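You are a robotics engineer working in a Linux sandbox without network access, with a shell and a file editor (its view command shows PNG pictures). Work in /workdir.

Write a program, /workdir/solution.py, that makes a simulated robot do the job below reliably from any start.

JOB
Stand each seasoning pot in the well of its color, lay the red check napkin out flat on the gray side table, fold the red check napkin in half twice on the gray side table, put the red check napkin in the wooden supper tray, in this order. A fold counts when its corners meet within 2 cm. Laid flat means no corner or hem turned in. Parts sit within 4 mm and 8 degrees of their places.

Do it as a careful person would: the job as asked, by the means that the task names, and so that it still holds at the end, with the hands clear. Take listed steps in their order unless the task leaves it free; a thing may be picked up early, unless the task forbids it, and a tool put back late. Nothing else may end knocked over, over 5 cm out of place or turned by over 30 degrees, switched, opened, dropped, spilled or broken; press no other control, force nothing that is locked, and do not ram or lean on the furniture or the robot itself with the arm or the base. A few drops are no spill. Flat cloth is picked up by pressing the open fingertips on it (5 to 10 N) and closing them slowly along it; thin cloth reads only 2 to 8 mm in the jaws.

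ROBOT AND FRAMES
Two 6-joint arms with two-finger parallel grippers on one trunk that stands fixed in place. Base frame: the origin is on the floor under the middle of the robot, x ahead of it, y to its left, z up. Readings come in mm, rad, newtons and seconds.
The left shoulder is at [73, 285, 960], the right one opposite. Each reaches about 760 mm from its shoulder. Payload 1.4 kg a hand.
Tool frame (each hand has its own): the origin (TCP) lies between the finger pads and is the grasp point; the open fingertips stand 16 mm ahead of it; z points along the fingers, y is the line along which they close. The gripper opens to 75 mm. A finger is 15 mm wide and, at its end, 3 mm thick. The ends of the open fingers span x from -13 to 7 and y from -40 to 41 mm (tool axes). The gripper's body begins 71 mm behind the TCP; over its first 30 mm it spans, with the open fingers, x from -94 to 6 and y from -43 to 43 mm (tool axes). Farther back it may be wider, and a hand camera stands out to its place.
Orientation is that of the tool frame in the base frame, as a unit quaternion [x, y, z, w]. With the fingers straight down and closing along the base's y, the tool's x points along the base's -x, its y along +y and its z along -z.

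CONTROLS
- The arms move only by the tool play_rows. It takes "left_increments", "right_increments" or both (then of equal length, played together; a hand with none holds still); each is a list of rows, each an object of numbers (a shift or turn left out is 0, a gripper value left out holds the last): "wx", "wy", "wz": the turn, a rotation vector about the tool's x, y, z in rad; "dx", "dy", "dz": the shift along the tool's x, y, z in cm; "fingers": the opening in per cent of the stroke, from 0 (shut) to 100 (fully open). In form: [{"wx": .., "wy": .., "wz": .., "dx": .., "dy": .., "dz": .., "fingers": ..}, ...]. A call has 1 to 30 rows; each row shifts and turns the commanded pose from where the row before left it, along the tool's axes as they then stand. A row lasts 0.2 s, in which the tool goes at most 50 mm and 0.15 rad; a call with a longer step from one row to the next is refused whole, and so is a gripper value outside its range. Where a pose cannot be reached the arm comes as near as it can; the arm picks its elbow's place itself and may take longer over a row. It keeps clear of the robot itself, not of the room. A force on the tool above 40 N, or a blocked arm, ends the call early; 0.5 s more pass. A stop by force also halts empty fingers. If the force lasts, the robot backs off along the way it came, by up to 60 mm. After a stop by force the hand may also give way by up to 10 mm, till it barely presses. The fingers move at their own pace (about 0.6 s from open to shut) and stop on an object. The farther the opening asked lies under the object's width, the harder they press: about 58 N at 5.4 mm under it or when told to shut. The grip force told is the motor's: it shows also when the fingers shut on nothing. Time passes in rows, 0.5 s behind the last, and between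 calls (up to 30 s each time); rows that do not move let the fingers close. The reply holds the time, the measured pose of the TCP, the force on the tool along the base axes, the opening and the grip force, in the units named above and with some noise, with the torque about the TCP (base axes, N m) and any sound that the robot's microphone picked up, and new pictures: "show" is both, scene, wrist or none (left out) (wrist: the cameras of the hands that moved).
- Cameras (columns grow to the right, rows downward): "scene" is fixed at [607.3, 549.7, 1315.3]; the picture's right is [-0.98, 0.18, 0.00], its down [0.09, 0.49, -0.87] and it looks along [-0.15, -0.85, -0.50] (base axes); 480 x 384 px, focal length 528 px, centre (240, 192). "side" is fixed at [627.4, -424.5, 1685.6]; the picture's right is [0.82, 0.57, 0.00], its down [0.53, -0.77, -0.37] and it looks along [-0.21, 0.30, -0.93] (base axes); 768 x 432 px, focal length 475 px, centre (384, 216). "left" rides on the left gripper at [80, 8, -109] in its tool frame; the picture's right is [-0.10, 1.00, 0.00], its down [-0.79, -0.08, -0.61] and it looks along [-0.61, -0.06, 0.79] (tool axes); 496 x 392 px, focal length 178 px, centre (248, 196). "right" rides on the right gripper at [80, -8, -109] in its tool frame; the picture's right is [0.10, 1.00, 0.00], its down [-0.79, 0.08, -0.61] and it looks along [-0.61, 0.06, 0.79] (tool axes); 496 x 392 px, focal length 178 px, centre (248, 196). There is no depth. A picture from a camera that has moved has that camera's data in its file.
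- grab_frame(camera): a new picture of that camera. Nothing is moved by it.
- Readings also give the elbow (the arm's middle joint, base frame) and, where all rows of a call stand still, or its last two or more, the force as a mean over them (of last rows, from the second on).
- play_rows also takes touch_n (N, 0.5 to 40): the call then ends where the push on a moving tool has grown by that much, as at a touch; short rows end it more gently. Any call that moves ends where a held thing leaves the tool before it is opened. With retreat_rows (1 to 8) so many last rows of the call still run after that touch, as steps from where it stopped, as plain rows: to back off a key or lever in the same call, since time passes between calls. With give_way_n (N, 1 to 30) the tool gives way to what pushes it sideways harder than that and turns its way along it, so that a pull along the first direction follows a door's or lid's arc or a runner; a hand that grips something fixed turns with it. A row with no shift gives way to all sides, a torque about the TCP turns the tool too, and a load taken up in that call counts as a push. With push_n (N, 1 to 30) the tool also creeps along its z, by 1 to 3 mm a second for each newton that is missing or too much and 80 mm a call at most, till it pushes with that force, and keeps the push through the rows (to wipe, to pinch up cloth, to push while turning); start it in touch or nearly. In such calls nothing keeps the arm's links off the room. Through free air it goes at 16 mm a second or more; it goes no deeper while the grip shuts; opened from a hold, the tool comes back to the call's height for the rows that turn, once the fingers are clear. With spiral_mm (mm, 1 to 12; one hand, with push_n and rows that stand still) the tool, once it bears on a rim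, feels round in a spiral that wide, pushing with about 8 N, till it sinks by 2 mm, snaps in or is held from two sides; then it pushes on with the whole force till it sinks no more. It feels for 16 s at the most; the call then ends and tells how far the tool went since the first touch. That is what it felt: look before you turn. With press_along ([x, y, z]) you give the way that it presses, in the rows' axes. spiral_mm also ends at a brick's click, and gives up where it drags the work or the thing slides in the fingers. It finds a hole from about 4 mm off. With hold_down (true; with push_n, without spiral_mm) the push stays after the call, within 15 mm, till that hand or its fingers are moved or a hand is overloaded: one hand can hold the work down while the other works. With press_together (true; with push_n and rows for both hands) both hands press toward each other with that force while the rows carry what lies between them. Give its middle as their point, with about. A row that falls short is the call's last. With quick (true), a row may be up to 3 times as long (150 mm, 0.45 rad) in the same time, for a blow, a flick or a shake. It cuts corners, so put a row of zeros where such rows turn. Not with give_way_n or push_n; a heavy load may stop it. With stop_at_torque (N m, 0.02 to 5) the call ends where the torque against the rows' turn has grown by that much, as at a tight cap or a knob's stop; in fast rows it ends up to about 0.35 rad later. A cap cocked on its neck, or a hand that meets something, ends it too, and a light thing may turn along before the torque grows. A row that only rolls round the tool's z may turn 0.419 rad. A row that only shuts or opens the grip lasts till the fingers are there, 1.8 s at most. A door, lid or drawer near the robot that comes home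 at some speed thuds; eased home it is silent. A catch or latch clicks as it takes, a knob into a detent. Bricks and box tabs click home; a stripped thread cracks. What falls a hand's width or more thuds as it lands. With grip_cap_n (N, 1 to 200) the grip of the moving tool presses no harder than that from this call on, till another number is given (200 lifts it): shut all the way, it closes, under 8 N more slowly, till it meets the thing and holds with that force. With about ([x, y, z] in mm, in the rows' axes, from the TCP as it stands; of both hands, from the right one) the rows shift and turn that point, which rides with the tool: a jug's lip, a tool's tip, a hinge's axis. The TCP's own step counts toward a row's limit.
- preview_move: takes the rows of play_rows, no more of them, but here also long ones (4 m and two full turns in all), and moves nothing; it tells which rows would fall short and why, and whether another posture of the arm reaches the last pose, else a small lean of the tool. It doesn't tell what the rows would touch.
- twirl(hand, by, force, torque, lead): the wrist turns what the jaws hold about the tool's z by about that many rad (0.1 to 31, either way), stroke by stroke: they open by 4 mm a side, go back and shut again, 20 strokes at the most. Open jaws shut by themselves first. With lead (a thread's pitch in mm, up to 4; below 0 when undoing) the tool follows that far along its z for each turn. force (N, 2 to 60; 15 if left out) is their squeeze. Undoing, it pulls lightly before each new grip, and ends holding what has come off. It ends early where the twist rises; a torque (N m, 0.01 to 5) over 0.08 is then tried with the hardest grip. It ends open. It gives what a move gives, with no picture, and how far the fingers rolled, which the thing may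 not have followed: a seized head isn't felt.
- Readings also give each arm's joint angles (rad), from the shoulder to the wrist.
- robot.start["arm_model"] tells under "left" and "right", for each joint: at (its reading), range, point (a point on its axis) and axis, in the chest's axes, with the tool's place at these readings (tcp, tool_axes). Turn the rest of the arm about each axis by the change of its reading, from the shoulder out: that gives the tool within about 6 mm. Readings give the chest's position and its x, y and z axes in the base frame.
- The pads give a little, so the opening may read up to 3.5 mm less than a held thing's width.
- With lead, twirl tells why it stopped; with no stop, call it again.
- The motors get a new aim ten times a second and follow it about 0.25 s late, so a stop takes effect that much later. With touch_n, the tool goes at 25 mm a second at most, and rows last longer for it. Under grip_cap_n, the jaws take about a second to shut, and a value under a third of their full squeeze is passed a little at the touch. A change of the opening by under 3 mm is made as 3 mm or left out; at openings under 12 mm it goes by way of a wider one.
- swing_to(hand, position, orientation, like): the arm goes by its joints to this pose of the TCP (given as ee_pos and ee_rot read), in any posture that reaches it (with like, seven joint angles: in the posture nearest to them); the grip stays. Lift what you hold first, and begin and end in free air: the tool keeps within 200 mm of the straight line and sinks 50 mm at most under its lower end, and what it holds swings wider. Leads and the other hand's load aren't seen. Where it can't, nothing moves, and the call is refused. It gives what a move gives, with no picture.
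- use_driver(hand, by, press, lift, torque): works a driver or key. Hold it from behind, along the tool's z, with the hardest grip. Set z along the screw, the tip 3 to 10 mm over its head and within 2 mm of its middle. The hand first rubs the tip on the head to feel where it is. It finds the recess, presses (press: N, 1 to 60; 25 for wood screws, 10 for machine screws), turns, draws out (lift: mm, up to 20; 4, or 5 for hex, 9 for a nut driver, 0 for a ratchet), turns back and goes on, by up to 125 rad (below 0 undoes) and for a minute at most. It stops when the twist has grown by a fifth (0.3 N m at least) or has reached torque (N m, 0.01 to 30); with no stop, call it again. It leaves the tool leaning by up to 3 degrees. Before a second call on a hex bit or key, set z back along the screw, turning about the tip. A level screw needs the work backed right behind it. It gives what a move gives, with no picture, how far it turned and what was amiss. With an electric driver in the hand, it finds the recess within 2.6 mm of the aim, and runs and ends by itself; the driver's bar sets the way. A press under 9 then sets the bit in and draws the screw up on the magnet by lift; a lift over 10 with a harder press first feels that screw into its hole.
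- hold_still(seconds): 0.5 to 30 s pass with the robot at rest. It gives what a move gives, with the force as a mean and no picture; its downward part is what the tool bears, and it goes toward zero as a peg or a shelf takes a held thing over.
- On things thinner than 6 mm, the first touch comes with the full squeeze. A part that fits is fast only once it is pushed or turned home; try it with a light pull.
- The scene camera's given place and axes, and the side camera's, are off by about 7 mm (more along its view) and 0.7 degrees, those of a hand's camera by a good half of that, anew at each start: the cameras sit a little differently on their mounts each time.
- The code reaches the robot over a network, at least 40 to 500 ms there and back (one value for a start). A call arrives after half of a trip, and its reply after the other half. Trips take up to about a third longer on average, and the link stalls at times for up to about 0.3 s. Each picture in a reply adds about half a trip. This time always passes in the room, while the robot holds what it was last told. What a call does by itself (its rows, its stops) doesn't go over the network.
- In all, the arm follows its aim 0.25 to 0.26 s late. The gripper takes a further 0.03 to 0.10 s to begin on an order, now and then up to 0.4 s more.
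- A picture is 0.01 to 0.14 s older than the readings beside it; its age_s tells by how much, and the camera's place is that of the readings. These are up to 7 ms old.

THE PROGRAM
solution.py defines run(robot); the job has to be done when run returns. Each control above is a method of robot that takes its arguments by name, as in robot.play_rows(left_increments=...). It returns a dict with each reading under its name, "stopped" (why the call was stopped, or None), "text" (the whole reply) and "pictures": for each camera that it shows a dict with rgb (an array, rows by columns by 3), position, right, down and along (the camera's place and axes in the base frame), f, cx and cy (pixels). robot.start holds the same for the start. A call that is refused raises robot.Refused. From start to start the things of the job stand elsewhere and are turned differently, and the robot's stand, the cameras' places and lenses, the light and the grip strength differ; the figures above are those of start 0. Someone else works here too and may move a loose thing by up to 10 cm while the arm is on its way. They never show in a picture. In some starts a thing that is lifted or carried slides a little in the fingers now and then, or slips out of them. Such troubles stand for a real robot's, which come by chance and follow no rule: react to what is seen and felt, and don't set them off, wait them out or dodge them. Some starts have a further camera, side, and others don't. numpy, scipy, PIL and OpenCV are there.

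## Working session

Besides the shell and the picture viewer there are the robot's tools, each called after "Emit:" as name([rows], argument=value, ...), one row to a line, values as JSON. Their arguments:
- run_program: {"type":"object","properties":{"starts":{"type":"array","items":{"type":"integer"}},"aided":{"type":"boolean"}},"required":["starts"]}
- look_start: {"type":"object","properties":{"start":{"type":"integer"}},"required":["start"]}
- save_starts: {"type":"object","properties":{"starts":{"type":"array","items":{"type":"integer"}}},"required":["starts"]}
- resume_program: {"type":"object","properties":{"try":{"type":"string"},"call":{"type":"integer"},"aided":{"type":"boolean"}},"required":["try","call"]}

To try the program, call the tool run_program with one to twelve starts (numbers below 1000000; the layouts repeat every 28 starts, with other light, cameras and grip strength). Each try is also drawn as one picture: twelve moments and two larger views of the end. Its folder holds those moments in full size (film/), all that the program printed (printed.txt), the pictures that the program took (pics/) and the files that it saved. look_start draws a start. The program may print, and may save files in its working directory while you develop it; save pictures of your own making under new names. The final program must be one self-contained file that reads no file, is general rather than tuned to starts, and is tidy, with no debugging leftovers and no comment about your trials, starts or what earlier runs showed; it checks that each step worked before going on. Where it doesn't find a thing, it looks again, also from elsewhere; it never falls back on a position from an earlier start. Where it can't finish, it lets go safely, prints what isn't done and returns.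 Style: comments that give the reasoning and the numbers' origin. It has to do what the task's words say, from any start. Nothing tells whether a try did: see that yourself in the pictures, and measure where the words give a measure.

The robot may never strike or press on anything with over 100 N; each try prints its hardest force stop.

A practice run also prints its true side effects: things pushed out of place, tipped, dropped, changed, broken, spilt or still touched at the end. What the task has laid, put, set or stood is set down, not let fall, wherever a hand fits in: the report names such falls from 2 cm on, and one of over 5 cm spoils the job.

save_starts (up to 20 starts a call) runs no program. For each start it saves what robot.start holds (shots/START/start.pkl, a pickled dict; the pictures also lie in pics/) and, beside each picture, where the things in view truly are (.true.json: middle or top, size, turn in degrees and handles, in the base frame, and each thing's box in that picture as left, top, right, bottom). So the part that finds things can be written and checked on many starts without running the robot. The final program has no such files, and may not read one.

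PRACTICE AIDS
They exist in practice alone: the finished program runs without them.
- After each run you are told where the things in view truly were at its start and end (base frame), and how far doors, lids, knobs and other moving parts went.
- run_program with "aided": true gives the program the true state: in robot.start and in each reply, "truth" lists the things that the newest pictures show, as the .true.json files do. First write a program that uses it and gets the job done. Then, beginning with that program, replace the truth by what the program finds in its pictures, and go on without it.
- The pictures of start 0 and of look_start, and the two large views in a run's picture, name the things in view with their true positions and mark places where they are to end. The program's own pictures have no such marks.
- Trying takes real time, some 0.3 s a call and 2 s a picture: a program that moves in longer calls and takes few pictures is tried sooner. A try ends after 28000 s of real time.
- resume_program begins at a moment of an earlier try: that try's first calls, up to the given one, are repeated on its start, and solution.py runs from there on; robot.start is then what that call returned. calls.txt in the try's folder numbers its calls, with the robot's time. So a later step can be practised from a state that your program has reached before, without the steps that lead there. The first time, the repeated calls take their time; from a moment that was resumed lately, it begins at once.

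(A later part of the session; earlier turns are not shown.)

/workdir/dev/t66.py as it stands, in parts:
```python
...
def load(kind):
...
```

```bash
cd /workdir; sed -n '/NAP op15/,/NAP op19/p' runs/125_start167/log.txt | cut -c1-200; echo; sed -n '/NAP op9 /,/NAP op10 /p' runs/125_start165/log.txt | cut -c1-200;  echo; sed -n '/NAP op9 /,/NAP op11 /p' runs/125_start175/log.txt | cut -c1-200; echo;  sed -n '/NAP op14 /,$p' runs/125_start164/log.txt | cut -c1-200 | head -30
```

```text
NAP op15 view 123 [[-252, 408, 741], [23, 418, 757], [19, 427, 741], [-265, 387, 741]] 0.5 757.0 sides [25, 276, 19, 287] t 1290.0 real 2018 call 0
STATE strip 24.698178070456937 [174] folds 1 area 0.48 steps 1 None
OP slide [[-251.0, 394.0], [-251.0, 291.0]] None
   slide [([-195.0, 396.0], (-79, 25)), ([-192.0, 292.0], (-57, 30))] {'left': np.float64(7.969787118070826), 'right': 6.5}
   lag [array([-0.2,  2.2,  3.4]), array([ 1.3, -0.1, -2.6])]
   align [1. 1.] 0.01
   align [1.5 1.5] 0.0
NAP op16 view 127 [[-279, 397, 723], [-4, 409, 755], [-5, 416, 741], [-282, 377, 715]] 0.49 755.0 sides [22, 277, 16, 281] t 1351.1 real 2098 call 0
STATE strip 21.748563170931547 [167] folds 1 area 0.47 steps 2 None
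   plans [21, 11]
OP slide [[-288.0, 384.0], [-277.0, 280.0]] None
   slide [([-128.0, 374.0], (-80, 31)), ([-124.0, 284.0], (-55, 30))] {'left': np.float64(8.716179316403782), 'right': 6.5}
   lag [array([-2.1,  0.5,  3.6]), array([-2.1,  2.3, -3.3])]
   align [0.7 1.3] 0.04
   align [0.5 1.5] 0.01
NAP op17 view 131 [[-245, 387, 741], [32, 415, 754], [31, 421, 741], [-253, 365, 741]] 0.5 755.0 sides [23, 279, 14, 289] t 1412.5 real 2178 call 0
STATE strip 23.40939982143925 [174] folds 1 area 0.48 steps 3 None
OP slide [[-241.0, 372.0], [-229.0, 269.0]] None
   slide [([-185.0, 378.0], (-73, 25)), ([-170.0, 275.0], (-65, 30))] {'left': np.float64(8.003980675691537), 'right': 6.5}
   lag [array([ 1. , -1.1,  2.4]), array([ 1.4,  0.2, -2.8])]
   align [1. 0.] 0.01
   align [1.5 1.5] 0.01
NAP op18 view 135 [[-280, 397, 718], [-7, 405, 755], [-7, 412, 741], [-281, 376, 710]] 0.48 755.0 sides [22, 276, 16, 278] t 1474.8 real 2258 call 0
STATE strip 22.494443758403985 [163] folds 1 area 0.46 steps 4 None
   plans [21, 9]
OP slide [[-292.0, 387.0], [-279.0, 279.0]] None
   slide [([-132.0, 387.0], (-78, 25)), ([-129.0, 283.0], (-71, 30))] {'left': np.float64(7.55673194156077), 'right': 6.5}
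   lag [array([-0.7,  0.5,  3.1]), array([-1. ,  1.8, -3.5])]
   align [0.5 0.5] 0.03
   align [1.5 1.5] 0.0
NAP op19 view 139 [[-249, 387, 741], [31, 410, 754], [30, 416, 741], [-257, 366, 741]] 0.5 755.0 sides [22, 281, 14, 291] t 1534.6 real 2337 call 0

NAP op9 view 87 [[17, 459, 742], [4, 175, 768], [-276, 168, 738], [-249, 433, 767]] 0.97 768.0 sides [268, 285, 282, 268] t 993.2 real 1633 call 0
STATE open 0.97 [359] folds 0 area 0.94 steps 10 None
OP scoopOpenSheet [[-274.0, 433.0], [-275.0, 194.0]] (150, (-36, 0), [(-90, 38), (90, 49)])
   close left [ 2. -6.] 0.1
   close right [ 2.  -8.5] 0.06
   tilt -36 0 150
   low w 75.0 75.0 tips [-239.   433.    -5.8] [-241.1  194.4   -5.3] [[19, 459, 2], [7, 175, 28], [-273, 168, -2], [-247, 433, 27]]
   shut w 1.5 1.8 tips [-249.8  431.6    8.4] [-251.4  194.     9.1] [[19, 459, 2], [7, 175, 28], [-261, 175, 29], [-229, 425, 1]]
   STOP ['left', 'right'] stopped in row 4 (left hand): the held thing left the tool; the commanded pose is now the  1025.6
   laid w 0.0 1.8 tips [ 22.9 433.5  10.6] [ 23.6 191.8  11.2] [[-115, 309, 1], [-228, 214, 23], [19, 174, 32], [-181, 179, 24]]
   align [1.5 0.5] 0.02
NAP op10 view 95 [[-118, 309, 741], [-232, 213, 763], [37, 189, 781], [-185, 179, 764]] 0.32 781.0 sides [148, 151, 271, 223] t 1068.7 real 1747 call 0

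NAP op9 view 89 [[-284, 416, 730], [9, 439, 749], [11, 427, 746], [-275, 409, 735]] 0.51 753.0 sides [12, 295, 13, 287] t 919.6 real 1351 call 0
STATE strip 12.529964086141668 [179] folds 1 area 0.48 steps 2 None
OP scoopFolding [[-278.0, 392.0], [-276.0, 291.0]] (68, (-28, 0), [(-90, 44), (90, 44)])
   close left [ 6.3 -6.7] 0.18
   close right [1.8 3. ] 0.12
   tilt -28 0 59
   low w 75.0 75.0 tips [-235.6  392.1  -10.1] [-238.5  290.7  -10.1] [[-270, 414, -23], [11, 439, 9], [13, 427, 6], [-272, 407, -6]]
   shut w 2.7 2.1 tips [-248.6  390.7    8.8] [-252.5  291.2    7.9] [[-252, 413, 19], [3, 443, 9], [6, 431, 6], [-261, 403, 38]]
   apex w 2.7 2.1 tips [-228.1  390.3  142.7] [-230.5  289.4  140.1] [[-228, 404, 158], [-104, 457, 9], [-100, 446, 6], [-227, 389, 175]]
   far left [-90.5 394.3 743. ] 0.09399694068400598
   over w 2.7 2.1 tips [-132.5  398.4   30.9] [-123.2  292.3   29.9] [[-124, 418, 39], [-104, 457, 9], [-100, 446, 6], [-111, 411, 55]]
   errors {'left': array([-2.9,  0.1, -2.1]), 'right': array([-1.3,  1.8, -1. ])} [(-80, 40), (78, 46)]
   down w 2.7 2.1 tips [-132.5  396.5    8.9] [-120.4  296.6    9.7] [[-127, 416, 21], [-105, 458, 9], [-101, 447, 7], [-115, 406, 38]]
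   combed 36.0
   align [-0.5  1. ] 0.02
   align [-1.5  1.5] 0.01
NAP op10 view 100 [[-67, 425, 756], [-106, 458, 748], [-103, 447, 747], [-63, 419, 747]] 0.29 758.0 sides [12, 52, 11, 49] t 1002.2 real 1490 call 0
GAP 2 58 True
STATE open 0.29 [95] folds 2 area 0.27 steps 0 None
   options [(265, 'Sp', -8), (263, 'Sp', -4), (260, 'Sp', -3), (260, 'Sp', -3), (248, 'Sp', -2), (173, 'Sp', -95), (153, 'Sp', -96)] best 246 whim 0
OP hem -4 263 313 [[-78.0, 325.0], [-73.0, 418.0]]
   close right [4.8 2.6] 0.1
   close left [-3.  -4.3] 0.02
   pressed left [-75.5 413.2] (-3, 12) [-0.1 -1.  -3.8] tilts [0.1] [-0.21, -0.02, -0.01]
   pinched [-1.8 -1.4 -1.9] w 2.4 t 1034.1
   pressed right [-72.8 327.4] (27, 44) [ 1.7  1.  -0.8] tilts [0.1] [0.04, 0.04, 0.03]
   pinched [-1.7  4.1 -0.4] w 1.5 t 1048.3
   taut 91 84 2.1 1.5
   align [0.5 0.5] 0.02
   align [0.5 1. ] 0.01
NAP op12 view 106 [[47, 376, 746], [-242, 404, 741], [-285, 276, 713], [-100, 213, 741]] 0.61 760.0 sides [220, 290, 138, 197] t 1096.7 real 1652 call 0
STATE open 0.61 [192, 10] folds None area 0.58 steps 1 None
   options [(499, 'Sp', 85), (480, 'Sp', 85), (319, 'Sp', 83), (307, 'Sp', 84), (229, 'Sp', 85), (214, 'Sp', -4), (213, 'Sp', -4)] best 477 whim 0
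OP wide 85 599 313 [[-4.0, 373.0], [-191.0, 387.0]]
   close right [-1.3  2.3] 0.02
   close left [-1.5 -2.5] 0.02
   pressed left [-192.8  384.7] (56, 12) [-0.7  0.5 -3.3] tilts [0.6 0.2] [0.07, 0.2, 0.0]
   pinched [-0.8  0.2 -0.5] w 2.1 t 1129.2
   pressed right [ -5.7 375.6] (86, 20) [ 0.9  0.2 -0. ] tilts [0.2] [-0.02, 0.0, -0.01]
   pinched [-0.1 -0.1  1.2] w 1.8 t 1144.3
   taut 197 190 2.1 1.8
   align [0.5 1. ] 0.02
   align [0.5 1.5] 0.01
NAP op13 view 112 [[62, 153, 743], [16, 381, 746], [-211, 461, 742], [-216, 185, 741]] 0.94 757.0 sides [280, 233, 241, 276] t 1205.9 real 1832 call 0
STATE open 0.94 [349] folds 0 area 0.92 steps 2 None
OP slide [[-219.0, 444.0], [-223.0, 200.0]] None
   slide [([-156.0, 439.0], (-92, 12)), ([-166.0, 190.0], (88, 12))] {'left': 6.5, 'right': 6.5}
   lag [array([-0.4,  0.1,  2.9]), array([3.3, 0.8, 2.5])]
   align [1.  0.5] 0.01
   align [0.  1.5] 0.01
NAP op14 view 116 [[14, 153, 743], [-27, 386, 745], [-268, 454, 742], [-263, 176, 728]] 0.94 759.0 sides [278, 237, 250, 278] t 1273.3 real 1899 call 0
STATE open 0.94 [349] folds 0 area 0.93 steps 3 None
OP scoopOpenSheet [[-276.0, 436.0], [-280.0, 190.0]] (69, (-25, 0), [(-90, 32), (90, 25)])
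   close left [ 4.3 -3.7] 0.07
   close right [2. 0.] 0.05
   tilt -28 0 64
   low w 74.7 75.0 tips [-235.7  435.5  -10. ] [-243.1  190.1  -10. ] [[17, 153, 3], [-25, 386, 5], [-266, 453, 2], [-260, 175, -12]]
   shut w 1.8 1.8 tips [-248.   434.6    8.7] [-255.8  191.     8.3] [[17, 153, 3], [-25, 386, 5], [-254, 446, 25], [-265, 182, 13]]
   laid w 1.8 1.8 tips [ 24.4 432.5  12.2] [ 21.5 193.   11.9] [[-240, 163, 4], [-216, 438, 28], [21, 435, 33], [16, 180, 18]]
   align [1.  0.5] 0.01
   align [0.5 1.5] 0.01
NAP op15 view 124 [[-243, 165, 743], [-217, 439, 768], [53, 448, 741], [37, 175, 751]] 0.97 768.0 sides [280, 276, 271, 274] t 1351.1 real 1996 call 0
STATE open 0.97 [360] folds 0 area 0.96 steps 4 None
OP slide [[-241.0, 434.0], [-245.0, 185.0]] None
   slide [([-184.0, 434.0], (-91, 12)), ([-188.0, 183.0], (89, 12))] {'left': np.float64(7.203925580045848), 'right': 6.5}
   lag [array([0.9, 0.2, 3. ]), array([-0.4, -0.7,  2.8])]
   align [1.  0.5] 0.01
   align [0.5 1. ] 0.01
NAP op16 view 128 [[-273, 171, 742], [-253, 440, 768], [18, 463, 741], [9, 181, 751]] 0.97 768.0 sides [282, 271, 273, 282] t 1416.3 real 2063 call 0
STATE open 0.97 [359] folds 0 area 0.96 steps 5 None
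OP scoopOpenSheet [[-275.0, 435.0], [-274.0, 191.0]] (62, (-28, 0), [(-90, 44), (90, 28)])
   close left [ 5.5 -5.5] 0.17
   close right [1.7 0.7] 0.03
   tilt -28 0 60
   low w 75.0 75.0 tips [-234.3  435.1   -9.6] [-237.   191.   -10.4] [[-270, 170, 2], [-251, 439, 28], [20, 463, 1], [12, 181, 11]]
   shut w 1.8 1.5 tips [-248.8  436.2    8. ] [-251.3  193.5    7.8] [[-260, 172, 25], [-232, 426, 1], [20, 463, 1], [12, 181, 11]]
   laid w 1.8 1.5 tips [ 24.9 438.3  10.5] [ 22.7 195.   12.1] [[21, 169, 23], [42, 436, 9], [-238, 466, 1], [-240, 173, 1]]
   align [0.5 0.5] 0.01
   align [0. 1.] 0.01
NAP op17 view 136 [[46, 167, 742], [46, 444, 741], [-240, 467, 741], [-243, 174, 741]] 0.97 752.0 sides [289, 277, 287, 293] t 1493.4 real 2170 call 0
STATE flat 277.0018050482704 [360] folds 0 area 0.96 steps 0 None
OP slide [[-248.0, 448.0], [-250.0, 194.0]] None
   slide [([-185.0, 446.0], (-91, 12)), ([-187.0, 193.0], (89, 12))] {'left': np.float64(7.416507529822184), 'right': 6.5}
   lag [array([-0.7,  1.4,  3.4]), array([-0.9, -0.3,  2.7])]
   align [1.  0.5] 0.01
   align [0.5 1. ] 0.01
NAP op18 view 140 [[21, 159, 744], [25, 446, 741], [-266, 459, 741], [-260, 173, 727]] 0.99 748.0 sides [282, 287, 291, 286] t 1559.1 real 2242 call 0
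STATE flat 281.8616681991363 [360] folds 0 area 0.97 steps 1 None
OP scoopFolding [[-274.0, 440.0], [-276.0, 191.0]] (54, (-28, 0), [(-90, 44), (90, 28)])
   close left [ 5.3 -3.3] 0.08
   close right [2.  0.5] 0.03
   tilt -28 0 51
   low w 75.0 75.0 tips [-233.6  439.5   -9.8] [-238.9  191.3  -10.8] [[24, 159, 4], [27, 446, 1], [-264, 458, 1], [-257, 172, -13]]
   shut w 1.8 1.5 tips [-245.9  438.7    8.9] [-250.5  192.1    8.8] [[24, 159, 4], [27, 446, 1], [-252, 453, 26], [-262, 178, 17]]
   apex w 1.8 1.5 tips [-228.7  439.6  141.5] [-230.4  191.5  142.4] [[-70, 167, 4], [-71, 452, 1], [-227, 448, 161], [-238, 178, 153]]
   far left [-73.8 430.3 743. ] 0.04618456505695192
   far right [-73.  188.3 743. ] 0.012041790827077367
   over w 1.8 1.5 tips [-107.5  435.7   30.4] [-109.3  180.5   29.4] [[-70, 167, 4], [-71, 452, 1], [-98, 449, 49], [-111, 165, 41]]
   errors {'left': array([-3.1,  0.4, -1.5]), 'right': array([-0.6, -0.1, -0.5])} [(-80, 19), (82, 35)]
   down w 1.8 1.5 tips [-107.6  435.2    9.9] [-106.7  181.3   12.4] [[-73, 167, 4], [-67, 453, 1], [-103, 446, 31], [-111, 165, 22]]
   combed 36.0
   TEXT ['right hand out of reach, approached as far as the arm can: row 2 (row 2: joint 4 at its end (1 is at the shoulder); short by 17.0 mm and 0.017 rad)']
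   TEXT ['right hand out of reach, approached as far as the arm can: row 4 (row 4: joint 4 at its end (1 is at the shoulder); short by 8.0 mm and 0.0 rad)']
   align [-0.5  1. ] 0.01
   align [-1.3  2.3] 0.01
NAP op19 view 152 [[-76, 166, 742], [-69, 453, 741], [-58, 444, 741], [-90, 169, 756]] 0.5 756.0 sides [20, 287, 14, 277] t 1641.4 real 2375 call 0
GAP 1 20 False
STATE strip 20.024984394500787 [171] folds 1 area 0.49 steps 0 None
OP turn 85
   plans [9, 9]
   slide [([-171.0, 429.0], (-75, 12)), ([-109.0, 201.0], (-60, 4))] {'left': np.float64(7.8003622137905495), 'right': 6.5}
   lag [array([-1.6,  2.6,  1.5]), array([-1.3, -1. , -2.5])]
   TEXT ['left hand out of reach, approached as far as the arm can: row 3 (row 3: the arm would meet the other arm; short by 14.0 mm and 0.0 rad)']
   align [0.5 0.5] 0.02
   align [0.3 0.7] 0.02
NAP op20 view 156 [[35, 418, 741], [-253, 399, 741], [-244, 411, 742], [34, 404, 756]] 0.5 756.0 sides [21, 289, 15, 278] t 1708.5 real 2466 call 0
STATE strip 20.54263858417414 [171] folds 1 area 0.48 steps 1 None
OP slide [[-249.0, 396.0], [-252.0, 292.0]] None
   slide [([-189.0, 394.0], (-90, 28)), ([-189.0, 291.0], (90, 44))] {'left': np.float64(8.723573796897313), 'right': np.float64(6.9400024931866255)}
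   lag [array([0.7, 0.5, 3.1]), array([ 0.8, -0.7,  1.9])]
   align [0.3 1.7] 0.01
   align [-0.5  2. ] 0.01
NAP op21 view 160 [[13, 419, 741], [-275, 396, 730], [-270, 410, 738], [11, 405, 756]] 0.5 756.0 sides [21, 289, 17, 282] t 1774.0 real 2540 call 0
STATE strip 20.615528128088304 [171] folds 1 area 0.48 steps 2 None
OP scoopFolding [[-276.0, 395.0], [-276.0, 292.0]] (62, (-28, 0), [(-90, 44), (90, 44)])
   close left [ 5.4 -5.2] 0.21
   close right [1.7 3.7] 0.26
   tilt -28 0 60
   low w 74.4 75.0 tips [-235.5  394.9  -10.6] [-241.1  292.4  -10.5] [[15, 419, 1], [-273, 395, -10], [-268, 409, -2], [13, 405, 16]]
   shut w 1.8 2.4 tips [-247.4  393.2    8.9] [-254.2  292.4    7.9] [[10, 419, 1], [-261, 388, 37], [-258, 408, 33], [9, 405, 16]]
OP undo
   plans [30, 17]
   slide [([-116.0, 394.0], (-88, 28)), ([-113.0, 290.0], (-41, 30))] {'left': np.float64(8.821493253371045), 'right': 6.5}
   lag [array([-0.2,  0.4,  3.5]), array([-1.6,  0.2, -0.4])]
   align [-0.5  1. ] 0.03
   align [-1.   1.5] 0.01
NAP op22 view 168 [[47, 428, 741], [-242, 391, 741], [-230, 410, 741], [47, 414, 755]] 0.5 755.0 sides [20, 291, 22, 277] t 1889.1 real 2686 call 0
STATE strip 22.47220505424423 [171] folds 1 area 0.48 steps 4 None
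OP slide [[-236.0, 391.0], [-231.0, 286.0]] None
   slide [([-173.0, 392.0], (-78, 25)), ([-168.0, 289.0], (-70, 30))] {'left': np.float64(8.001149522372543), 'right': 6.5}
   lag [array([1.2, 0.1, 2.4]), array([ 0.1, -0.9,  0.3])]
   align [0.  1.5] 0.01
   align [-0.7  1.7] 0.01
NAP op23 view 172 [[10, 427, 741], [-277, 390, 728], [-273, 407, 739], [10, 412, 756]] 0.5 756.0 sides [21, 290, 21, 284] t 1953.0 real 2757 call 0
STATE strip 21.213203435596427 [171] folds 1 area 0.48 steps 5 None
OP scoopFolding [[-279.0, 387.0], [-270.0, 283.0]] (68, (-28, 0), [(-90, 44), (90, 44)])
   close left [ 5.5 -5.5] 0.14
   close right [1.8 4. ] 0.21
   tilt -28 0 63
   low w 75.0 75.0 tips [-237.6  386.6  -10.3] [-233.6  283.5  -10.6] [[12, 427, 1], [-275, 389, -13], [-271, 406, -1], [12, 412, 16]]
   shut w 2.1 2.4 tips [-249.6  385.    10.1] [-245.4  284.8    8.8] [[8, 428, 1], [-262, 383, 37], [-258, 401, 31], [8, 414, 15]]
   apex w 2.1 2.4 tips [-229.3  384.4  141.7] [-231.1  284.7  141.8] [[-91, 419, 1], [-229, 370, 169], [-229, 390, 167], [-92, 404, 16]]
   far left [-86.7 389.4 743. ] 0.02008064670195223
   over w 2.1 2.4 tips [-128.2  393.7   28.8] [-120.6  289.9   29.6] [[-91, 419, 1], [-106, 392, 55], [-112, 409, 46], [-92, 404, 16]]
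   errors {'left': array([-3.5, -0.2,  0.2]), 'right': array([-0.2,  0.7, -0.7])} [(-80, 40), (78, 46)]
   down w 2.1 2.4 tips [-129.2  392.8    9.2] [-116.   291.3    9.8] [[-84, 417, 3], [-111, 387, 37], [-117, 405, 31], [-85, 401, 16]]
   combed 36.0
   align [-0.5  1. ] 0.02
   align [-2.7  1.7] 0.01
NAP op24 view 183 [[-87, 417, 741], [-82, 393, 759], [-87, 406, 755], [-86, 402, 755]] 0.26 761.0 sides [21, 30, 14, 4] t 2035.2 real 2879 call 0
GAP 2 30 False
STATE square 30.4138126514911 [83] folds 2 area 0.24 steps 0 176
OP spin 138.74917563578964 (-60, 3) 0.5152140161527008
   pressed right [-152.6  342. ] (-60, 3) [ 0.8  0.4 -5.1] tilts [-0.] [0.03, -0.05, -0.01]

NAP op14 view 119 [[-280, 406, 738], [13, 415, 741], [7, 428, 741], [-284, 399, 726]] 0.5 754.0 sides [14, 293, 14, 293] t 1467.4 real 2251 call 0
STATE strip 14.45683229480096 [174] folds 1 area 0.51 steps 2 None
OP scoopFolding [[-278.0, 388.0], [-272.0, 287.0]] (57, (-36, 0), [(-90, 44), (90, 54)])
   close left [-0.4 -8.8] 0.09
   close right [-3.5  2.5] 0.14
   tilt -36 0 57
   low w 75.0 75.0 tips [-246.   388.8   -5. ] [-243.9  286.7   -5.4] [[-281, 404, -2], [12, 415, 1], [6, 428, 1], [-278, 396, -22]]
   shut w 2.1 2.1 tips [-254.1  386.6   12.3] [-255.9  287.2    8.6] [[-265, 395, 31], [12, 415, 1], [5, 428, 1], [-268, 391, 34]]
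   apex w 2.1 2.1 tips [-230.3  385.9  142.1] [-232.1  287.   141. ] [[-230, 387, 166], [-84, 413, 1], [-90, 426, 1], [-231, 383, 170]]
   far left [-86.4 388.6 743. ] 0.060279315782593455
   over w 2.1 2.1 tips [-130.   392.5   29.1] [-120.6  290.5   29.2] [[-118, 403, 50], [-84, 413, 1], [-90, 426, 1], [-115, 401, 57]]
   errors {'left': array([-1.4,  0.3, -0.2]), 'right': array([-0. ,  0.1, -0.3])} [(-81, 40), (83, 47)]
   down w 2.1 2.1 tips [-126.7  392.7    9. ] [-119.1  292.6   11.5] [[-115, 401, 30], [-84, 415, 1], [-90, 426, 1], [-112, 398, 36]]
   combed 36.0
   STOP ['left'] stopped in row 2 (left hand): the force on the tool passed its limit at 40 N (the readings 1521.6
TROUBLE stopped in row 2 (left hand): the force on the tool passed its limit at 40 N (the readings are from after the stop); the commanded pose is now the measured one
   STOP ['left'] stopped in row 2 (left hand): the force on the tool passed its limit at 40 N (the readings 1524.1
```

```bash
cd /workdir; head -c 1500 runs/125_start164/calls.txt; echo; cat dev/t94.py; cat dev/t81.py; sed -n 60,100p dev/lib.py; cat dev/ed.py; grep -n "def read_joints" -A22 src/30_calib.py
```

```text
1 2.5 s play_rows
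2 4.4 s play_rows
3 4.8 s grab_frame
4 7.2 s play_rows
5 7.6 s grab_frame
6 9.6 s play_rows
7 10.0 s grab_frame
8 12.7 s play_rows
9 13.1 s grab_frame
10 15.2 s play_rows
11 15.6 s grab_frame
12 18.9 s play_rows
13 22.3 s play_rows
14 22.7 s grab_frame
15 24.6 s play_rows
16 24.9 s grab_frame
17 27.4 s play_rows
18 27.8 s grab_frame
19 30.0 s play_rows
20 30.4 s grab_frame
21 33.0 s play_rows
22 33.3 s grab_frame
23 40.4 s play_rows
24 41.6 s play_rows
25 44.4 s play_rows
26 44.8 s grab_frame
27 46.7 s play_rows
28 47.1 s grab_frame
29 49.2 s play_rows
30 49.5 s grab_frame
31 51.6 s play_rows
32 52.0 s grab_frame
33 54.0 s play_rows
34 54.4 s grab_frame
35 56.5 s play_rows
36 56.8 s grab_frame
37 65.4 s play_rows
38 66.5 s play_rows
39 66.8 s grab_frame
40 68.2 s play_rows
41 68.5 s grab_frame
42 69.9 s play_rows
43 71.5 s play_rows
44 73.2 s play_rows
45 75.3 s play_rows
46 78.2 s play_rows
47 78.6 s grab_frame
48 80.7 s play_rows
49 81.8 s play_rows
50 82.9 s play_rows
51 84.0 s play_rows
52 84.4 s grab_frame
53 86.2 s play_rows
54 87.7 s play_rows
55 89.0 s play_rows
56 91.1 s play_rows
57 94.8 s play_rows
58 95.9 s play_rows
59 96.2 s grab_frame
60 97.6 s play_rows
61 97.9 s grab_frame
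62 99.2 s play_rows
63 100.9 s play_rows
64 102.8 s play_rows
65 104.9 s play_rows
66 107.4 s play_rows
67 107.8 s grab_frame
68 109.8 s play_rows
69 110.8 s play_rows
70 111.2 s grab_frame
71 113.1 s play_rows
72 114.4 s play_rows
73 115.7 s play_rows
74 117.7 s play_rows
from lib import *
import lib
class P(Folding):
    def __init__(s): pass
for s in (152,156,157,158,154,146,137,108,6,25):
    try: rig=fake_rig(s)
    except Exception as e: print(s,e);continue
    out=[]
    for w,y in ((252,313),(252,335),(104,340),(104,380)):
        sc=Scooping.__new__(Scooping);sc.rig=rig;sc.piece=P();x=max(TABLE_FRONT - OVERHANG, NEAREST_EDGE - rig.room[0])
        k=sc.plan_scoop({h:place(rig.room,[x,y+g*w/2,CLOTH_Z]) for h,g in SIDE.items()})
        out.append(k and (round(k.cost),k.tilt,[ANGLES(R) for p,R in k.way[-1].values()]))
    print(s,rig.room[:2].round(),str(out).replace(' ',''))
from sights import *
import lib,time
lib.DEBUG_STATE=lib.DEBUG_JUDGED=lib.DEBUG_GAP=lambda *a:0
lib.LOG=lambda *a: print(*a) if a[0].startswith(('OP','   tilt','   align','   far','   errors','   combed')) else 0
for w in sys.argv[1:]:
  r,op,f=w.split(':')
  for tag,S,nn in list(surveys([r],op+'$'))[:1]:
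    rig=kin_rig(int(r.split('start')[1]),S); print('==',tag,nn['lies_open'],rig.room[:2].round());t=time.time()
    N=Napkin(rig); N.folds=eval(f); N.crease=-50; N.steps=4
    lib.survey_cloth=lambda rig:S
    try: N.step()
    except Trouble as e: print('TROUBLE',e)
    print(round(time.time()-t,1),'s')
            q=inverse(h,p,R)
            s.r.update({h+'_ee_pos':p,h+'_ee_rot':Rotation.from_matrix(R).as_quat()})
            if q is not None: s.r[h+'_joint angles']=np.insert(q,2,0)
        return s.r
    def preview_move(s,**k):
        assert all(len(r)<=30 for r in k.values());json.dumps(k);return {'text':'every row is in reach'}
    def grab_frame(s,camera):
        p,R=read_pose(s.r,camera if camera in SIDE else 'right');g=-SIDE.get(camera,-1)
        A=R@np.array([[.1*g,1,0],[-.79,.08*g,-.61],[-.61,.06*g,.79]]).T
        pic=dict(rgb=np.full((392,496,3),120,np.uint8),position=p+R@[80,-8*g,-109],right=A[:,0],down=A[:,1],along=A[:,2],f=178,cx=248,cy=196)
        if s.S is not None and camera in SIDE:
            v=View(camera,pic,s.r);s.rig.cal.pose_view(v)
            im=s.S.read(s.S.rgb,v.on_plane(np.stack(np.meshgrid(np.arange(496)+.5,np.arange(392)+.5),-1),742));pic['rgb']=np.where(im>0,im,120).clip(0,255).astype(np.uint8)
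        return {'pictures':{camera:pic}}
def kin_rig(start,S=None):
    rig=fake_rig(start,None if S is None else S.tray);rig.robot=KinRobot(rig.fixed,S);rig.robot.rig=rig;return rig
def ANGLES(R):
    d = R @ [0, 1, 0]; return int(round(np.degrees(np.arctan2(-d[0], d[1])))), int(round(np.degrees(np.arccos(-R[2, 2])))), int(round(np.degrees(np.arcsin(R[2,1]))))
def DEBUG_LOOK(*a): pass
def DEBUG_HOVER(*a): pass
def DEBUG_SYM(*a): pass
def hangs_even(rig): return True
def DEBUG_PICK(rig, l): return l[0]
def DEBUG_CORNER(*a): pass
class Ed:
    def __init__(s, f): s.f = '/workdir/src/' + f; s.s = open(s.f).read()
    def sub(s, a, b, all=False):
        assert a in s.s, a
        s.s = s.s.replace(a, b) if all else s.s.replace(a, b, 1); s.save(); return s
    def cut(s, a, b, new=''):
        i = s.s.index(a); j = s.s.index(b, i) if b else len(s.s); s.s = s.s[:i] + new + s.s[j:]; s.save(); return s
    def save(s): open(s.f, 'w').write(s.s)
92:    def read_joints(self, hand, pose):
93-        """The joint readings at which the hand truly has this pose, or all but, or None."""
94-        for short in range(0, 41, 4):
95-            q = inverse(hand, pose[0] - self.shift(hand, pose[1]) - short * outward(hand, pose[0]), pose[1])
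96-            if q is not None:
97-                return q - self.joint_error(hand, q)
98-        return None
99-
100-    def pose_view(self, view, state=None, play=0.0):
101-        state = self.state if state is None else state
102-        x = state[self.slots[view.name]]
103-        p, R, f, centre = view.told
104-        if view.name in SIDE:
105-            view.tool = tp, tR = self.true_tool(view.name, view.joints, view.read, state, play)
106-            rp, rR = view.read
107-            view.camera = (tp + tR @ (rR.T @ (p - rp) + x[12:15]), tR @ rot(x[9:12]) @ rR.T @ R, f, centre)
108-        else:
109-            view.camera = (p + x[3:], rot(x[:3]) @ R, f, centre)
110-
111-    def _solve(self, name, residual, noise, guess, robust=np.inf):
112-        """Gauss-Newton steps on state and joint play (both in units of their spreads, counted
113-        from the present state). Returns them, their covariance and the last residuals."""
114-        n = len(self.state)
```

```bash
cd /workdir/dev; cat > t101.py <<'E'
import glob,pickle,numpy as np
np.set_printoptions(precision=2,suppress=True,linewidth=170)
out=[]
for d in sorted(glob.glob('/workdir/runs/12[45]_start*')):
    for f in sorted(glob.glob(d+'/views/*_[lr]*.pkl')):
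        r=pickle.load(open(f,'rb'))['reading']
        for h in('left','right'):
            q=np.delete(r[h+'_joint angles'],2)
            if q[3]>1.15 and h in f: print(f[14:],h,q,r[h+'_moment'],r[h+'_ft_force'])
E
python3 t101.py | cut -c1-170 | tail -50
```

```text
125_start175/views/107_right.pkl right [ 0.45  1.15  0.61  1.23  1.31 -0.99] [-0.01, -0.01, -0.03] [-6.6, -3.6, -0.3]
125_start175/views/109_left.pkl left [0.69 0.76 0.83 1.33 1.66 0.44] [0.06, 0.03, -0.03] [5.1, -3.8, 1.2]
125_start175/views/110_right.pkl right [0.47 0.43 1.39 1.35 1.6  0.41] [0.02, -0.01, 0.05] [-3.1, -2.1, -1.5]
125_start175/views/111_right.pkl right [0.34 0.67 1.   1.42 1.61 0.19] [0.02, -0.04, -0.02] [-5.0, -0.7, -1.2]
125_start175/views/112_right.pkl right [0.35 0.84 0.71 1.36 1.62 0.11] [0.0, 0.05, -0.02] [7.7, 2.1, 1.3]
125_start175/views/113_left.pkl left [0.68 0.74 0.87 1.3  1.65 0.43] [-0.03, 0.07, -0.04] [5.3, -3.8, 1.3]
125_start175/views/114_right.pkl right [0.47 0.42 1.4  1.35 1.59 0.4 ] [0.03, -0.02, 0.04] [-4.9, -1.7, -1.0]
125_start175/views/115_right.pkl right [0.34 0.68 0.99 1.41 1.61 0.19] [-0.07, 0.05, -0.06] [4.9, 2.4, 0.9]
125_start175/views/116_right.pkl right [0.35 0.87 0.66 1.38 1.61 0.11] [-0.04, 0.07, -0.04] [4.5, 2.9, 1.1]
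125_start175/views/121_left.pkl left [0.68 0.74 0.86 1.3  1.64 0.43] [-0.02, -0.04, -0.01] [-4.8, 4.5, -1.6]
125_start175/views/122_right.pkl right [0.47 0.42 1.4  1.35 1.59 0.4 ] [-0.04, -0.03, 0.07] [-0.4, -0.7, 0.5]
125_start175/views/123_right.pkl right [0.34 0.67 1.   1.41 1.61 0.19] [0.0, -0.02, -0.05] [-4.0, -1.1, -1.2]
125_start175/views/124_right.pkl right [0.35 0.86 0.67 1.38 1.61 0.1 ] [0.01, 0.04, -0.05] [6.7, 2.7, 1.7]
125_start175/views/125_left.pkl left [0.68 0.75 0.85 1.32 1.65 0.44] [-0.03, -0.03, 0.01] [-4.5, 3.9, -2.1]
125_start175/views/126_right.pkl right [0.47 0.41 1.41 1.34 1.6  0.41] [0.04, 0.01, 0.01] [-2.5, -1.7, -0.9]
125_start175/views/127_right.pkl right [0.34 0.65 1.03 1.4  1.61 0.2 ] [-0.02, -0.05, -0.06] [-5.1, -1.2, -1.7]
125_start175/views/128_right.pkl right [0.35 0.82 0.74 1.34 1.62 0.11] [0.04, 0.04, -0.05] [5.8, 2.3, 1.7]
125_start175/views/133_left.pkl left [0.69 0.74 0.86 1.3  1.66 0.44] [-0.04, 0.06, 0.03] [4.5, -4.6, 1.9]
125_start175/views/134_right.pkl right [0.47 0.41 1.4  1.35 1.6  0.41] [-0.01, -0.01, -0.01] [-3.7, -1.3, -0.2]
125_start175/views/135_right.pkl right [0.34 0.67 0.99 1.41 1.61 0.2 ] [0.04, -0.02, -0.03] [-5.4, -1.8, -1.3]
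125_start175/views/136_right.pkl right [0.35 0.86 0.67 1.38 1.62 0.12] [0.0, 0.0, -0.02] [-6.8, -2.5, -2.3]
125_start175/views/137_left.pkl left [0.68 0.74 0.84 1.32 1.65 0.43] [-0.03, 0.07, -0.06] [4.6, -3.5, 2.4]
125_start175/views/138_right.pkl right [0.47 0.43 1.39 1.35 1.6  0.4 ] [0.0, -0.06, 0.01] [-4.2, -1.7, -1.8]
125_start175/views/139_right.pkl right [0.34 0.67 1.01 1.4  1.61 0.19] [0.02, 0.01, -0.01] [-3.8, -1.6, -1.3]
125_start175/views/140_right.pkl right [0.35 0.89 0.62 1.4  1.62 0.11] [0.0, -0.02, -0.02] [-6.4, -1.5, -2.1]
125_start175/views/148_right.pkl right [ 0.04  1.06  1.18  1.33  1.11 -1.37] [-0.07, 0.03, 0.07] [4.7, -0.2, 3.0]
125_start175/views/149_left.pkl left [0.68 0.73 0.89 1.29 1.65 0.43] [-0.02, -0.03, -0.06] [-4.4, 3.1, -2.4]
125_start175/views/150_right.pkl right [0.47 0.41 1.41 1.35 1.6  0.4 ] [0.0, -0.07, 0.02] [-3.5, -2.8, -2.0]
125_start175/views/151_right.pkl right [0.34 0.66 1.02 1.4  1.61 0.19] [-0.02, -0.03, -0.07] [-4.9, -1.9, -1.1]
125_start175/views/152_right.pkl right [0.35 0.85 0.7  1.37 1.62 0.11] [-0.01, 0.02, 0.0] [6.5, 1.9, 1.4]
125_start175/views/153_left.pkl left [0.69 0.74 0.86 1.31 1.65 0.44] [-0.02, -0.02, 0.02] [-4.0, 4.0, -2.3]
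125_start175/views/154_right.pkl right [0.48 0.41 1.41 1.34 1.6  0.41] [-0.02, -0.03, -0.01] [-3.6, -1.6, -1.9]
125_start175/views/155_right.pkl right [0.35 0.68 0.98 1.42 1.61 0.21] [0.01, -0.04, -0.03] [-4.4, -2.1, -1.7]
125_start175/views/156_right.pkl right [0.35 0.85 0.67 1.38 1.62 0.12] [0.0, -0.02, -0.06] [-5.5, -2.5, -2.5]
125_start175/views/157_left.pkl left [0.68 0.76 0.83 1.33 1.65 0.43] [-0.05, 0.02, -0.02] [-5.1, 4.7, -1.4]
125_start175/views/158_right.pkl right [0.48 0.42 1.39 1.35 1.6  0.41] [-0.07, 0.03, 0.04] [-3.1, -1.1, -1.3]
125_start175/views/159_right.pkl right [0.35 0.67 1.   1.41 1.61 0.2 ] [-0.01, 0.01, 0.02] [-3.8, -1.5, -2.0]
125_start175/views/160_right.pkl right [0.35 0.86 0.67 1.38 1.62 0.12] [-0.01, 0.0, -0.03] [-5.9, -2.6, -1.1]
125_start175/views/165_left.pkl left [0.68 0.75 0.83 1.33 1.66 0.43] [-0.02, 0.0, 0.01] [-1.5, 0.2, -1.6]
125_start175/views/166_right.pkl right [0.48 0.43 1.38 1.35 1.6  0.41] [-0.02, -0.03, 0.01] [-3.5, -3.5, -1.7]
125_start175/views/167_right.pkl right [0.35 0.69 0.98 1.42 1.62 0.19] [0.03, -0.02, 0.03] [-5.5, -2.6, -2.2]
125_start175/views/168_right.pkl right [0.35 0.86 0.67 1.38 1.62 0.11] [-0.01, -0.04, -0.06] [-6.1, -2.7, -2.2]
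125_start175/views/169_left.pkl left [0.68 0.74 0.85 1.31 1.65 0.43] [-0.02, 0.02, -0.03] [-3.7, 3.7, -2.1]
125_start175/views/170_right.pkl right [0.47 0.43 1.38 1.35 1.6  0.4 ] [0.02, -0.03, 0.01] [-3.0, -1.4, -0.9]
125_start175/views/171_right.pkl right [0.34 0.67 1.   1.41 1.61 0.19] [0.0, -0.04, -0.07] [-5.5, -1.2, -2.5]
125_start175/views/172_right.pkl right [0.35 0.88 0.64 1.39 1.62 0.11] [0.03, 0.0, 0.02] [-6.2, -2.1, -1.5]
125_start175/views/180_left.pkl left [0.68 0.77 0.81 1.33 1.65 0.43] [-0.04, -0.05, 0.02] [-4.4, 3.5, -1.8]
125_start175/views/181_right.pkl right [0.47 0.42 1.39 1.35 1.6  0.4 ] [-0.06, -0.02, 0.04] [-3.6, -1.6, -1.1]
125_start175/views/182_right.pkl right [0.34 0.68 0.98 1.42 1.61 0.19] [-0.03, 0.01, -0.01] [-5.3, -1.3, -1.4]
125_start175/views/183_right.pkl right [0.35 0.87 0.65 1.39 1.62 0.11] [0.02, 0.05, 0.04] [7.1, 2.3, 2.3]
```

```bash
cd /workdir; cat runs/126_start171/printed.txt | cut -c1-200 | head -40; cat runs/127_start171/printed.txt | cut -c1-200 | head -50; cat dev/e70.py | head -40; grep -B3 -A8 "STOP" runs/125_start171/log.txt | cut -c1-250 | tail -30
```

```text
at [ 0.5  0.8  1.   1.3  1.3 -1.1] [458.7, 86.8, 891.6]
left hand would fall short: row 7 (row 7: joint 4 at its end (1 is at the shoulder); short by 5.0 mm and 0.0 rad; no clear posture reaches the last pose from here; it does with the tool turned by [0.1
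t: 7.6
left_ee_pos: [531.3, 72.3, 912.0]
left_ee_rot: [0.703, 0.693, -0.083, 0.141]
left_ft_force: [-8.0, 3.3, -4.6]
left_moment: [-0.42, -0.91, 0.02]
left_gripper_width: 14.1
left_grasp_force: 0.1
left_joint angles: [0.445, 1.023, 0.0, 0.557, 1.349, 1.321, -1.114]
left_elbow: [281.0, 194.9, 1098.0]
left hand out of reach, approached as far as the arm can: row 7 (row 7: joint 4 at its end (1 is at the shoulder); short by 5.0 mm and 0.0 rad)
right_ee_pos: [215.3, -320.8, 999.0]
right_ee_rot: [0.004, 0.999, -0.002, 0.044]
right_ft_force: [1.4, 0.1, 0.9]
right_moment: [-0.03, 0.0, 0.02]
right_gripper_width: 75.0
right_grasp_force: 0.1
right_joint angles: [-0.11, -0.351, 0.0, 2.025, 1.379, 1.564, -0.103]
right_elbow: [-10.1, -292.1, 1208.0]
left joints allow a turn about the tool's z of: [0.873, 0.0]
chest position: [0.1, -0.0, 960.0]
chest axes: [[1.0, 0.0, 0.0], [0.0, 1.0, 0.0], [0.0, 0.0,
None [ 0.44  1.03  0.53  1.34  1.32 -1.11] [539.1, 69.2, 914.9] [-8.9, 3.3, -4.6] t: 8.5
left_ee_pos: [539.1, 69.2, 914.9]
left_ee_rot: [0.702, 0.69, -0.077, 0.155]
left_ft_force: [-8.9, 3.3, -4.6]
left_moment: [-0.47, -1.05, 0.02]
left_gripper_width: 14.1
left_grasp_force: 0.0
lef
None [ 0.44  1.03  0.53  1.34  1.32 -1.11] [538.2, 71.1, 914.1] [-7.1, 2.5, -5.0] t: 9.5
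left_ee_pos: [538.2, 71.1, 914.1]
left_ee_rot: [0.702, 0.692, -0.078, 0.152]
left_ft_force: [-7.1, 2.5, -5.0]
left_moment: [-0.48, -1.04, 0.04]
left_gripper_width: 14.1
left_grasp_force: 0.1
le
None [ 0.44  1.03  0.52  1.34  1.32 -1.11] [541.1, 69.8, 918.9] [2.4, -1.4, -3.0] t: 10.4
above None [ 0.55  0.73  1.33  1.32  1.29 -1.01] [360.7, 104.0, 863.3] [-1.8, 1.7, -0.4] [0.03, 0.0, 0.03]
down None [ 0.48  1.11  1.04  1.25  1.31 -1.08] [421.8, 105.2, 762.2] [-3.1, 1.5, 0.9] [-0.03, -0.01, 0.05]
19.621933357422336 [[478. 192. 851.]
 [501. 192. 840.]
 [524. 192. 830.]
 [487. 232. 871.]
 [510. 232. 860.]
 [533. 232. 850.]
 [505. 212. 908.]
 [528. 212. 898.]
 [550. 213. 887.]
 [607.  18. 925.]
 [632.  73. 925.]
 [514.  44. 925.]
 [551. 126. 925.]]
comb None [ 0.45  1.3   0.57  1.33  1.32 -1.08] [500.4, 83.4, 773.3] [-14.2, 5.8, 18.1] [-0.73, -1.62, 0.01]
t: 11.3
left_ee_pos: [500.4, 83.4, 773.3]
left_ee_rot: [0.686, 0.717, -0.127, 0.01]
left_ft_force: [-14.2, 5.8, 18.1]
left_moment: [-0.73, -1.62, 0.01]
left_gripper_width: 13.1
left_grasp_force: 0.0
left_joint angles: [0.45, 1.297, 0.0, 0.572, 1.332, 1.321, -1.084]
left_elbow: [306.9, 180.9, 1031.2]
right_ee_pos: [215.8, -317.5, 998.2]
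right_ee_rot: [0.01, 1.0, -0.008, 0.021]
right_ft_force: [0.0, 0.3, 1.1]
right_moment: [-0.04, -0.03, -0.02]
right_gripper_width: 75.0
right_grasp_force: 0.0
right_joint angles: [-0.08, -0.309, 0.0, 2.007, 1.401, 1.583, -0.061]
right_elbow: [-0.1, -295.1, 1211.0]
left joints allow a turn about the tool's z of: [0.873, 0.0]
chest position: [-0.3, -0.0, 960.0]
c
grip None [ 0.45  1.31  0.59  1.33  1.32 -1.1 ] [494.1, 86.0, 764.0] [-10.8, 3.4, 0.3] [-0.46, -0.94, 0.05]
withdrawn None [ 0.45  1.05  0.81  1.38  1.33 -1.09] [469.7, 97.1, 835.7] [6.5, -2.5, -0.1] [0.02, -0.01, 0.01]
parked None [-0.11 -0.43  2.04  1.35  1.57 -0.09] [214.9, 321.2, 1004.8] [0.4, 0.7, 0.9] [-0.04, 0.02, -0.03]


def run(robot):
    rig = Rig(robot); rig.cal.state, rig.cal.cov, _ = pickle.load(open('/workdir/cache/171.pkl', 'rb')); rig.room = rig.cal.tray.copy()
    v = pickle.load(open('/workdir/runs/125_start171/views/088_left.pkl', 'rb')); p, R = v['tools']['left']
    np.set_printoptions(precision=2)
    def say(tag): print(tag, rig.reading['stopped'], rig.joints('left'), rig.reading['left_ee_pos'], rig.reading['left_ft_force'], rig.reading['left_moment'])
    rig.park('right')
    rig.travel('left', (p + [-60, 0, 100], R), opening=14); say('above')
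    rig.move({'left': [(p + [-20, 0, 30], R), (p, R)]}, step=10); rig.settle('left', (p, R)); say('down')
    print(rig.clearance('left', (p + [36, 0, 8], R), 14), hand_points('left', (p + [36, 0, 8], R), 14)[-13:].round())
    rig.move({'left': [(rig.goal('left')[0] + [36, 0, 8], rig.goal('left')[1])]}, step=7); say('comb')
    print(rig.reading['text'][:700])
    rig.look('scene')
    try:
        rig.grip({'left': 36}); say('grip'); withdraw(rig, ['left'], 65); say('withdrawn'); rig.look('scene'); rig.park('left'); say('parked')
    except Trouble as e: print(e); say('trouble')
   over w 1.8 1.6 tips [-120.6  455.    30.2] [-113.8  197.1   31.2] [[-82, 462, 4], [-107, 457, 54], [-105, 172, 46], [-74, 186, 11]]
   errors {'left': array([-0.7, -1.1, -1.3]), 'right': array([-1. , -0.9, -2.3])} [(-89, 25), (82, 35)]
   down w 1.8 1.6 tips [-116.2  452.6    8.2] [-109.   196.1    8.7] [[-87, 467, 3], [-103, 452, 32], [-97, 172, 22], [-74, 187, 12]]
   STOP ['left', 'right'] stopped in row 6 (left hand): the force on the tool passed its limit at 129 N (the reading 900.0
TROUBLE stopped in row 6 (left hand): the force on the tool passed its limit at 129 N (the readings are from after the stop); the commanded pose is now the measured one
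   STOP ['left'] stopped in row 10 (left hand): the arm was blocked; the commanded pose is now the measured 907.0
```

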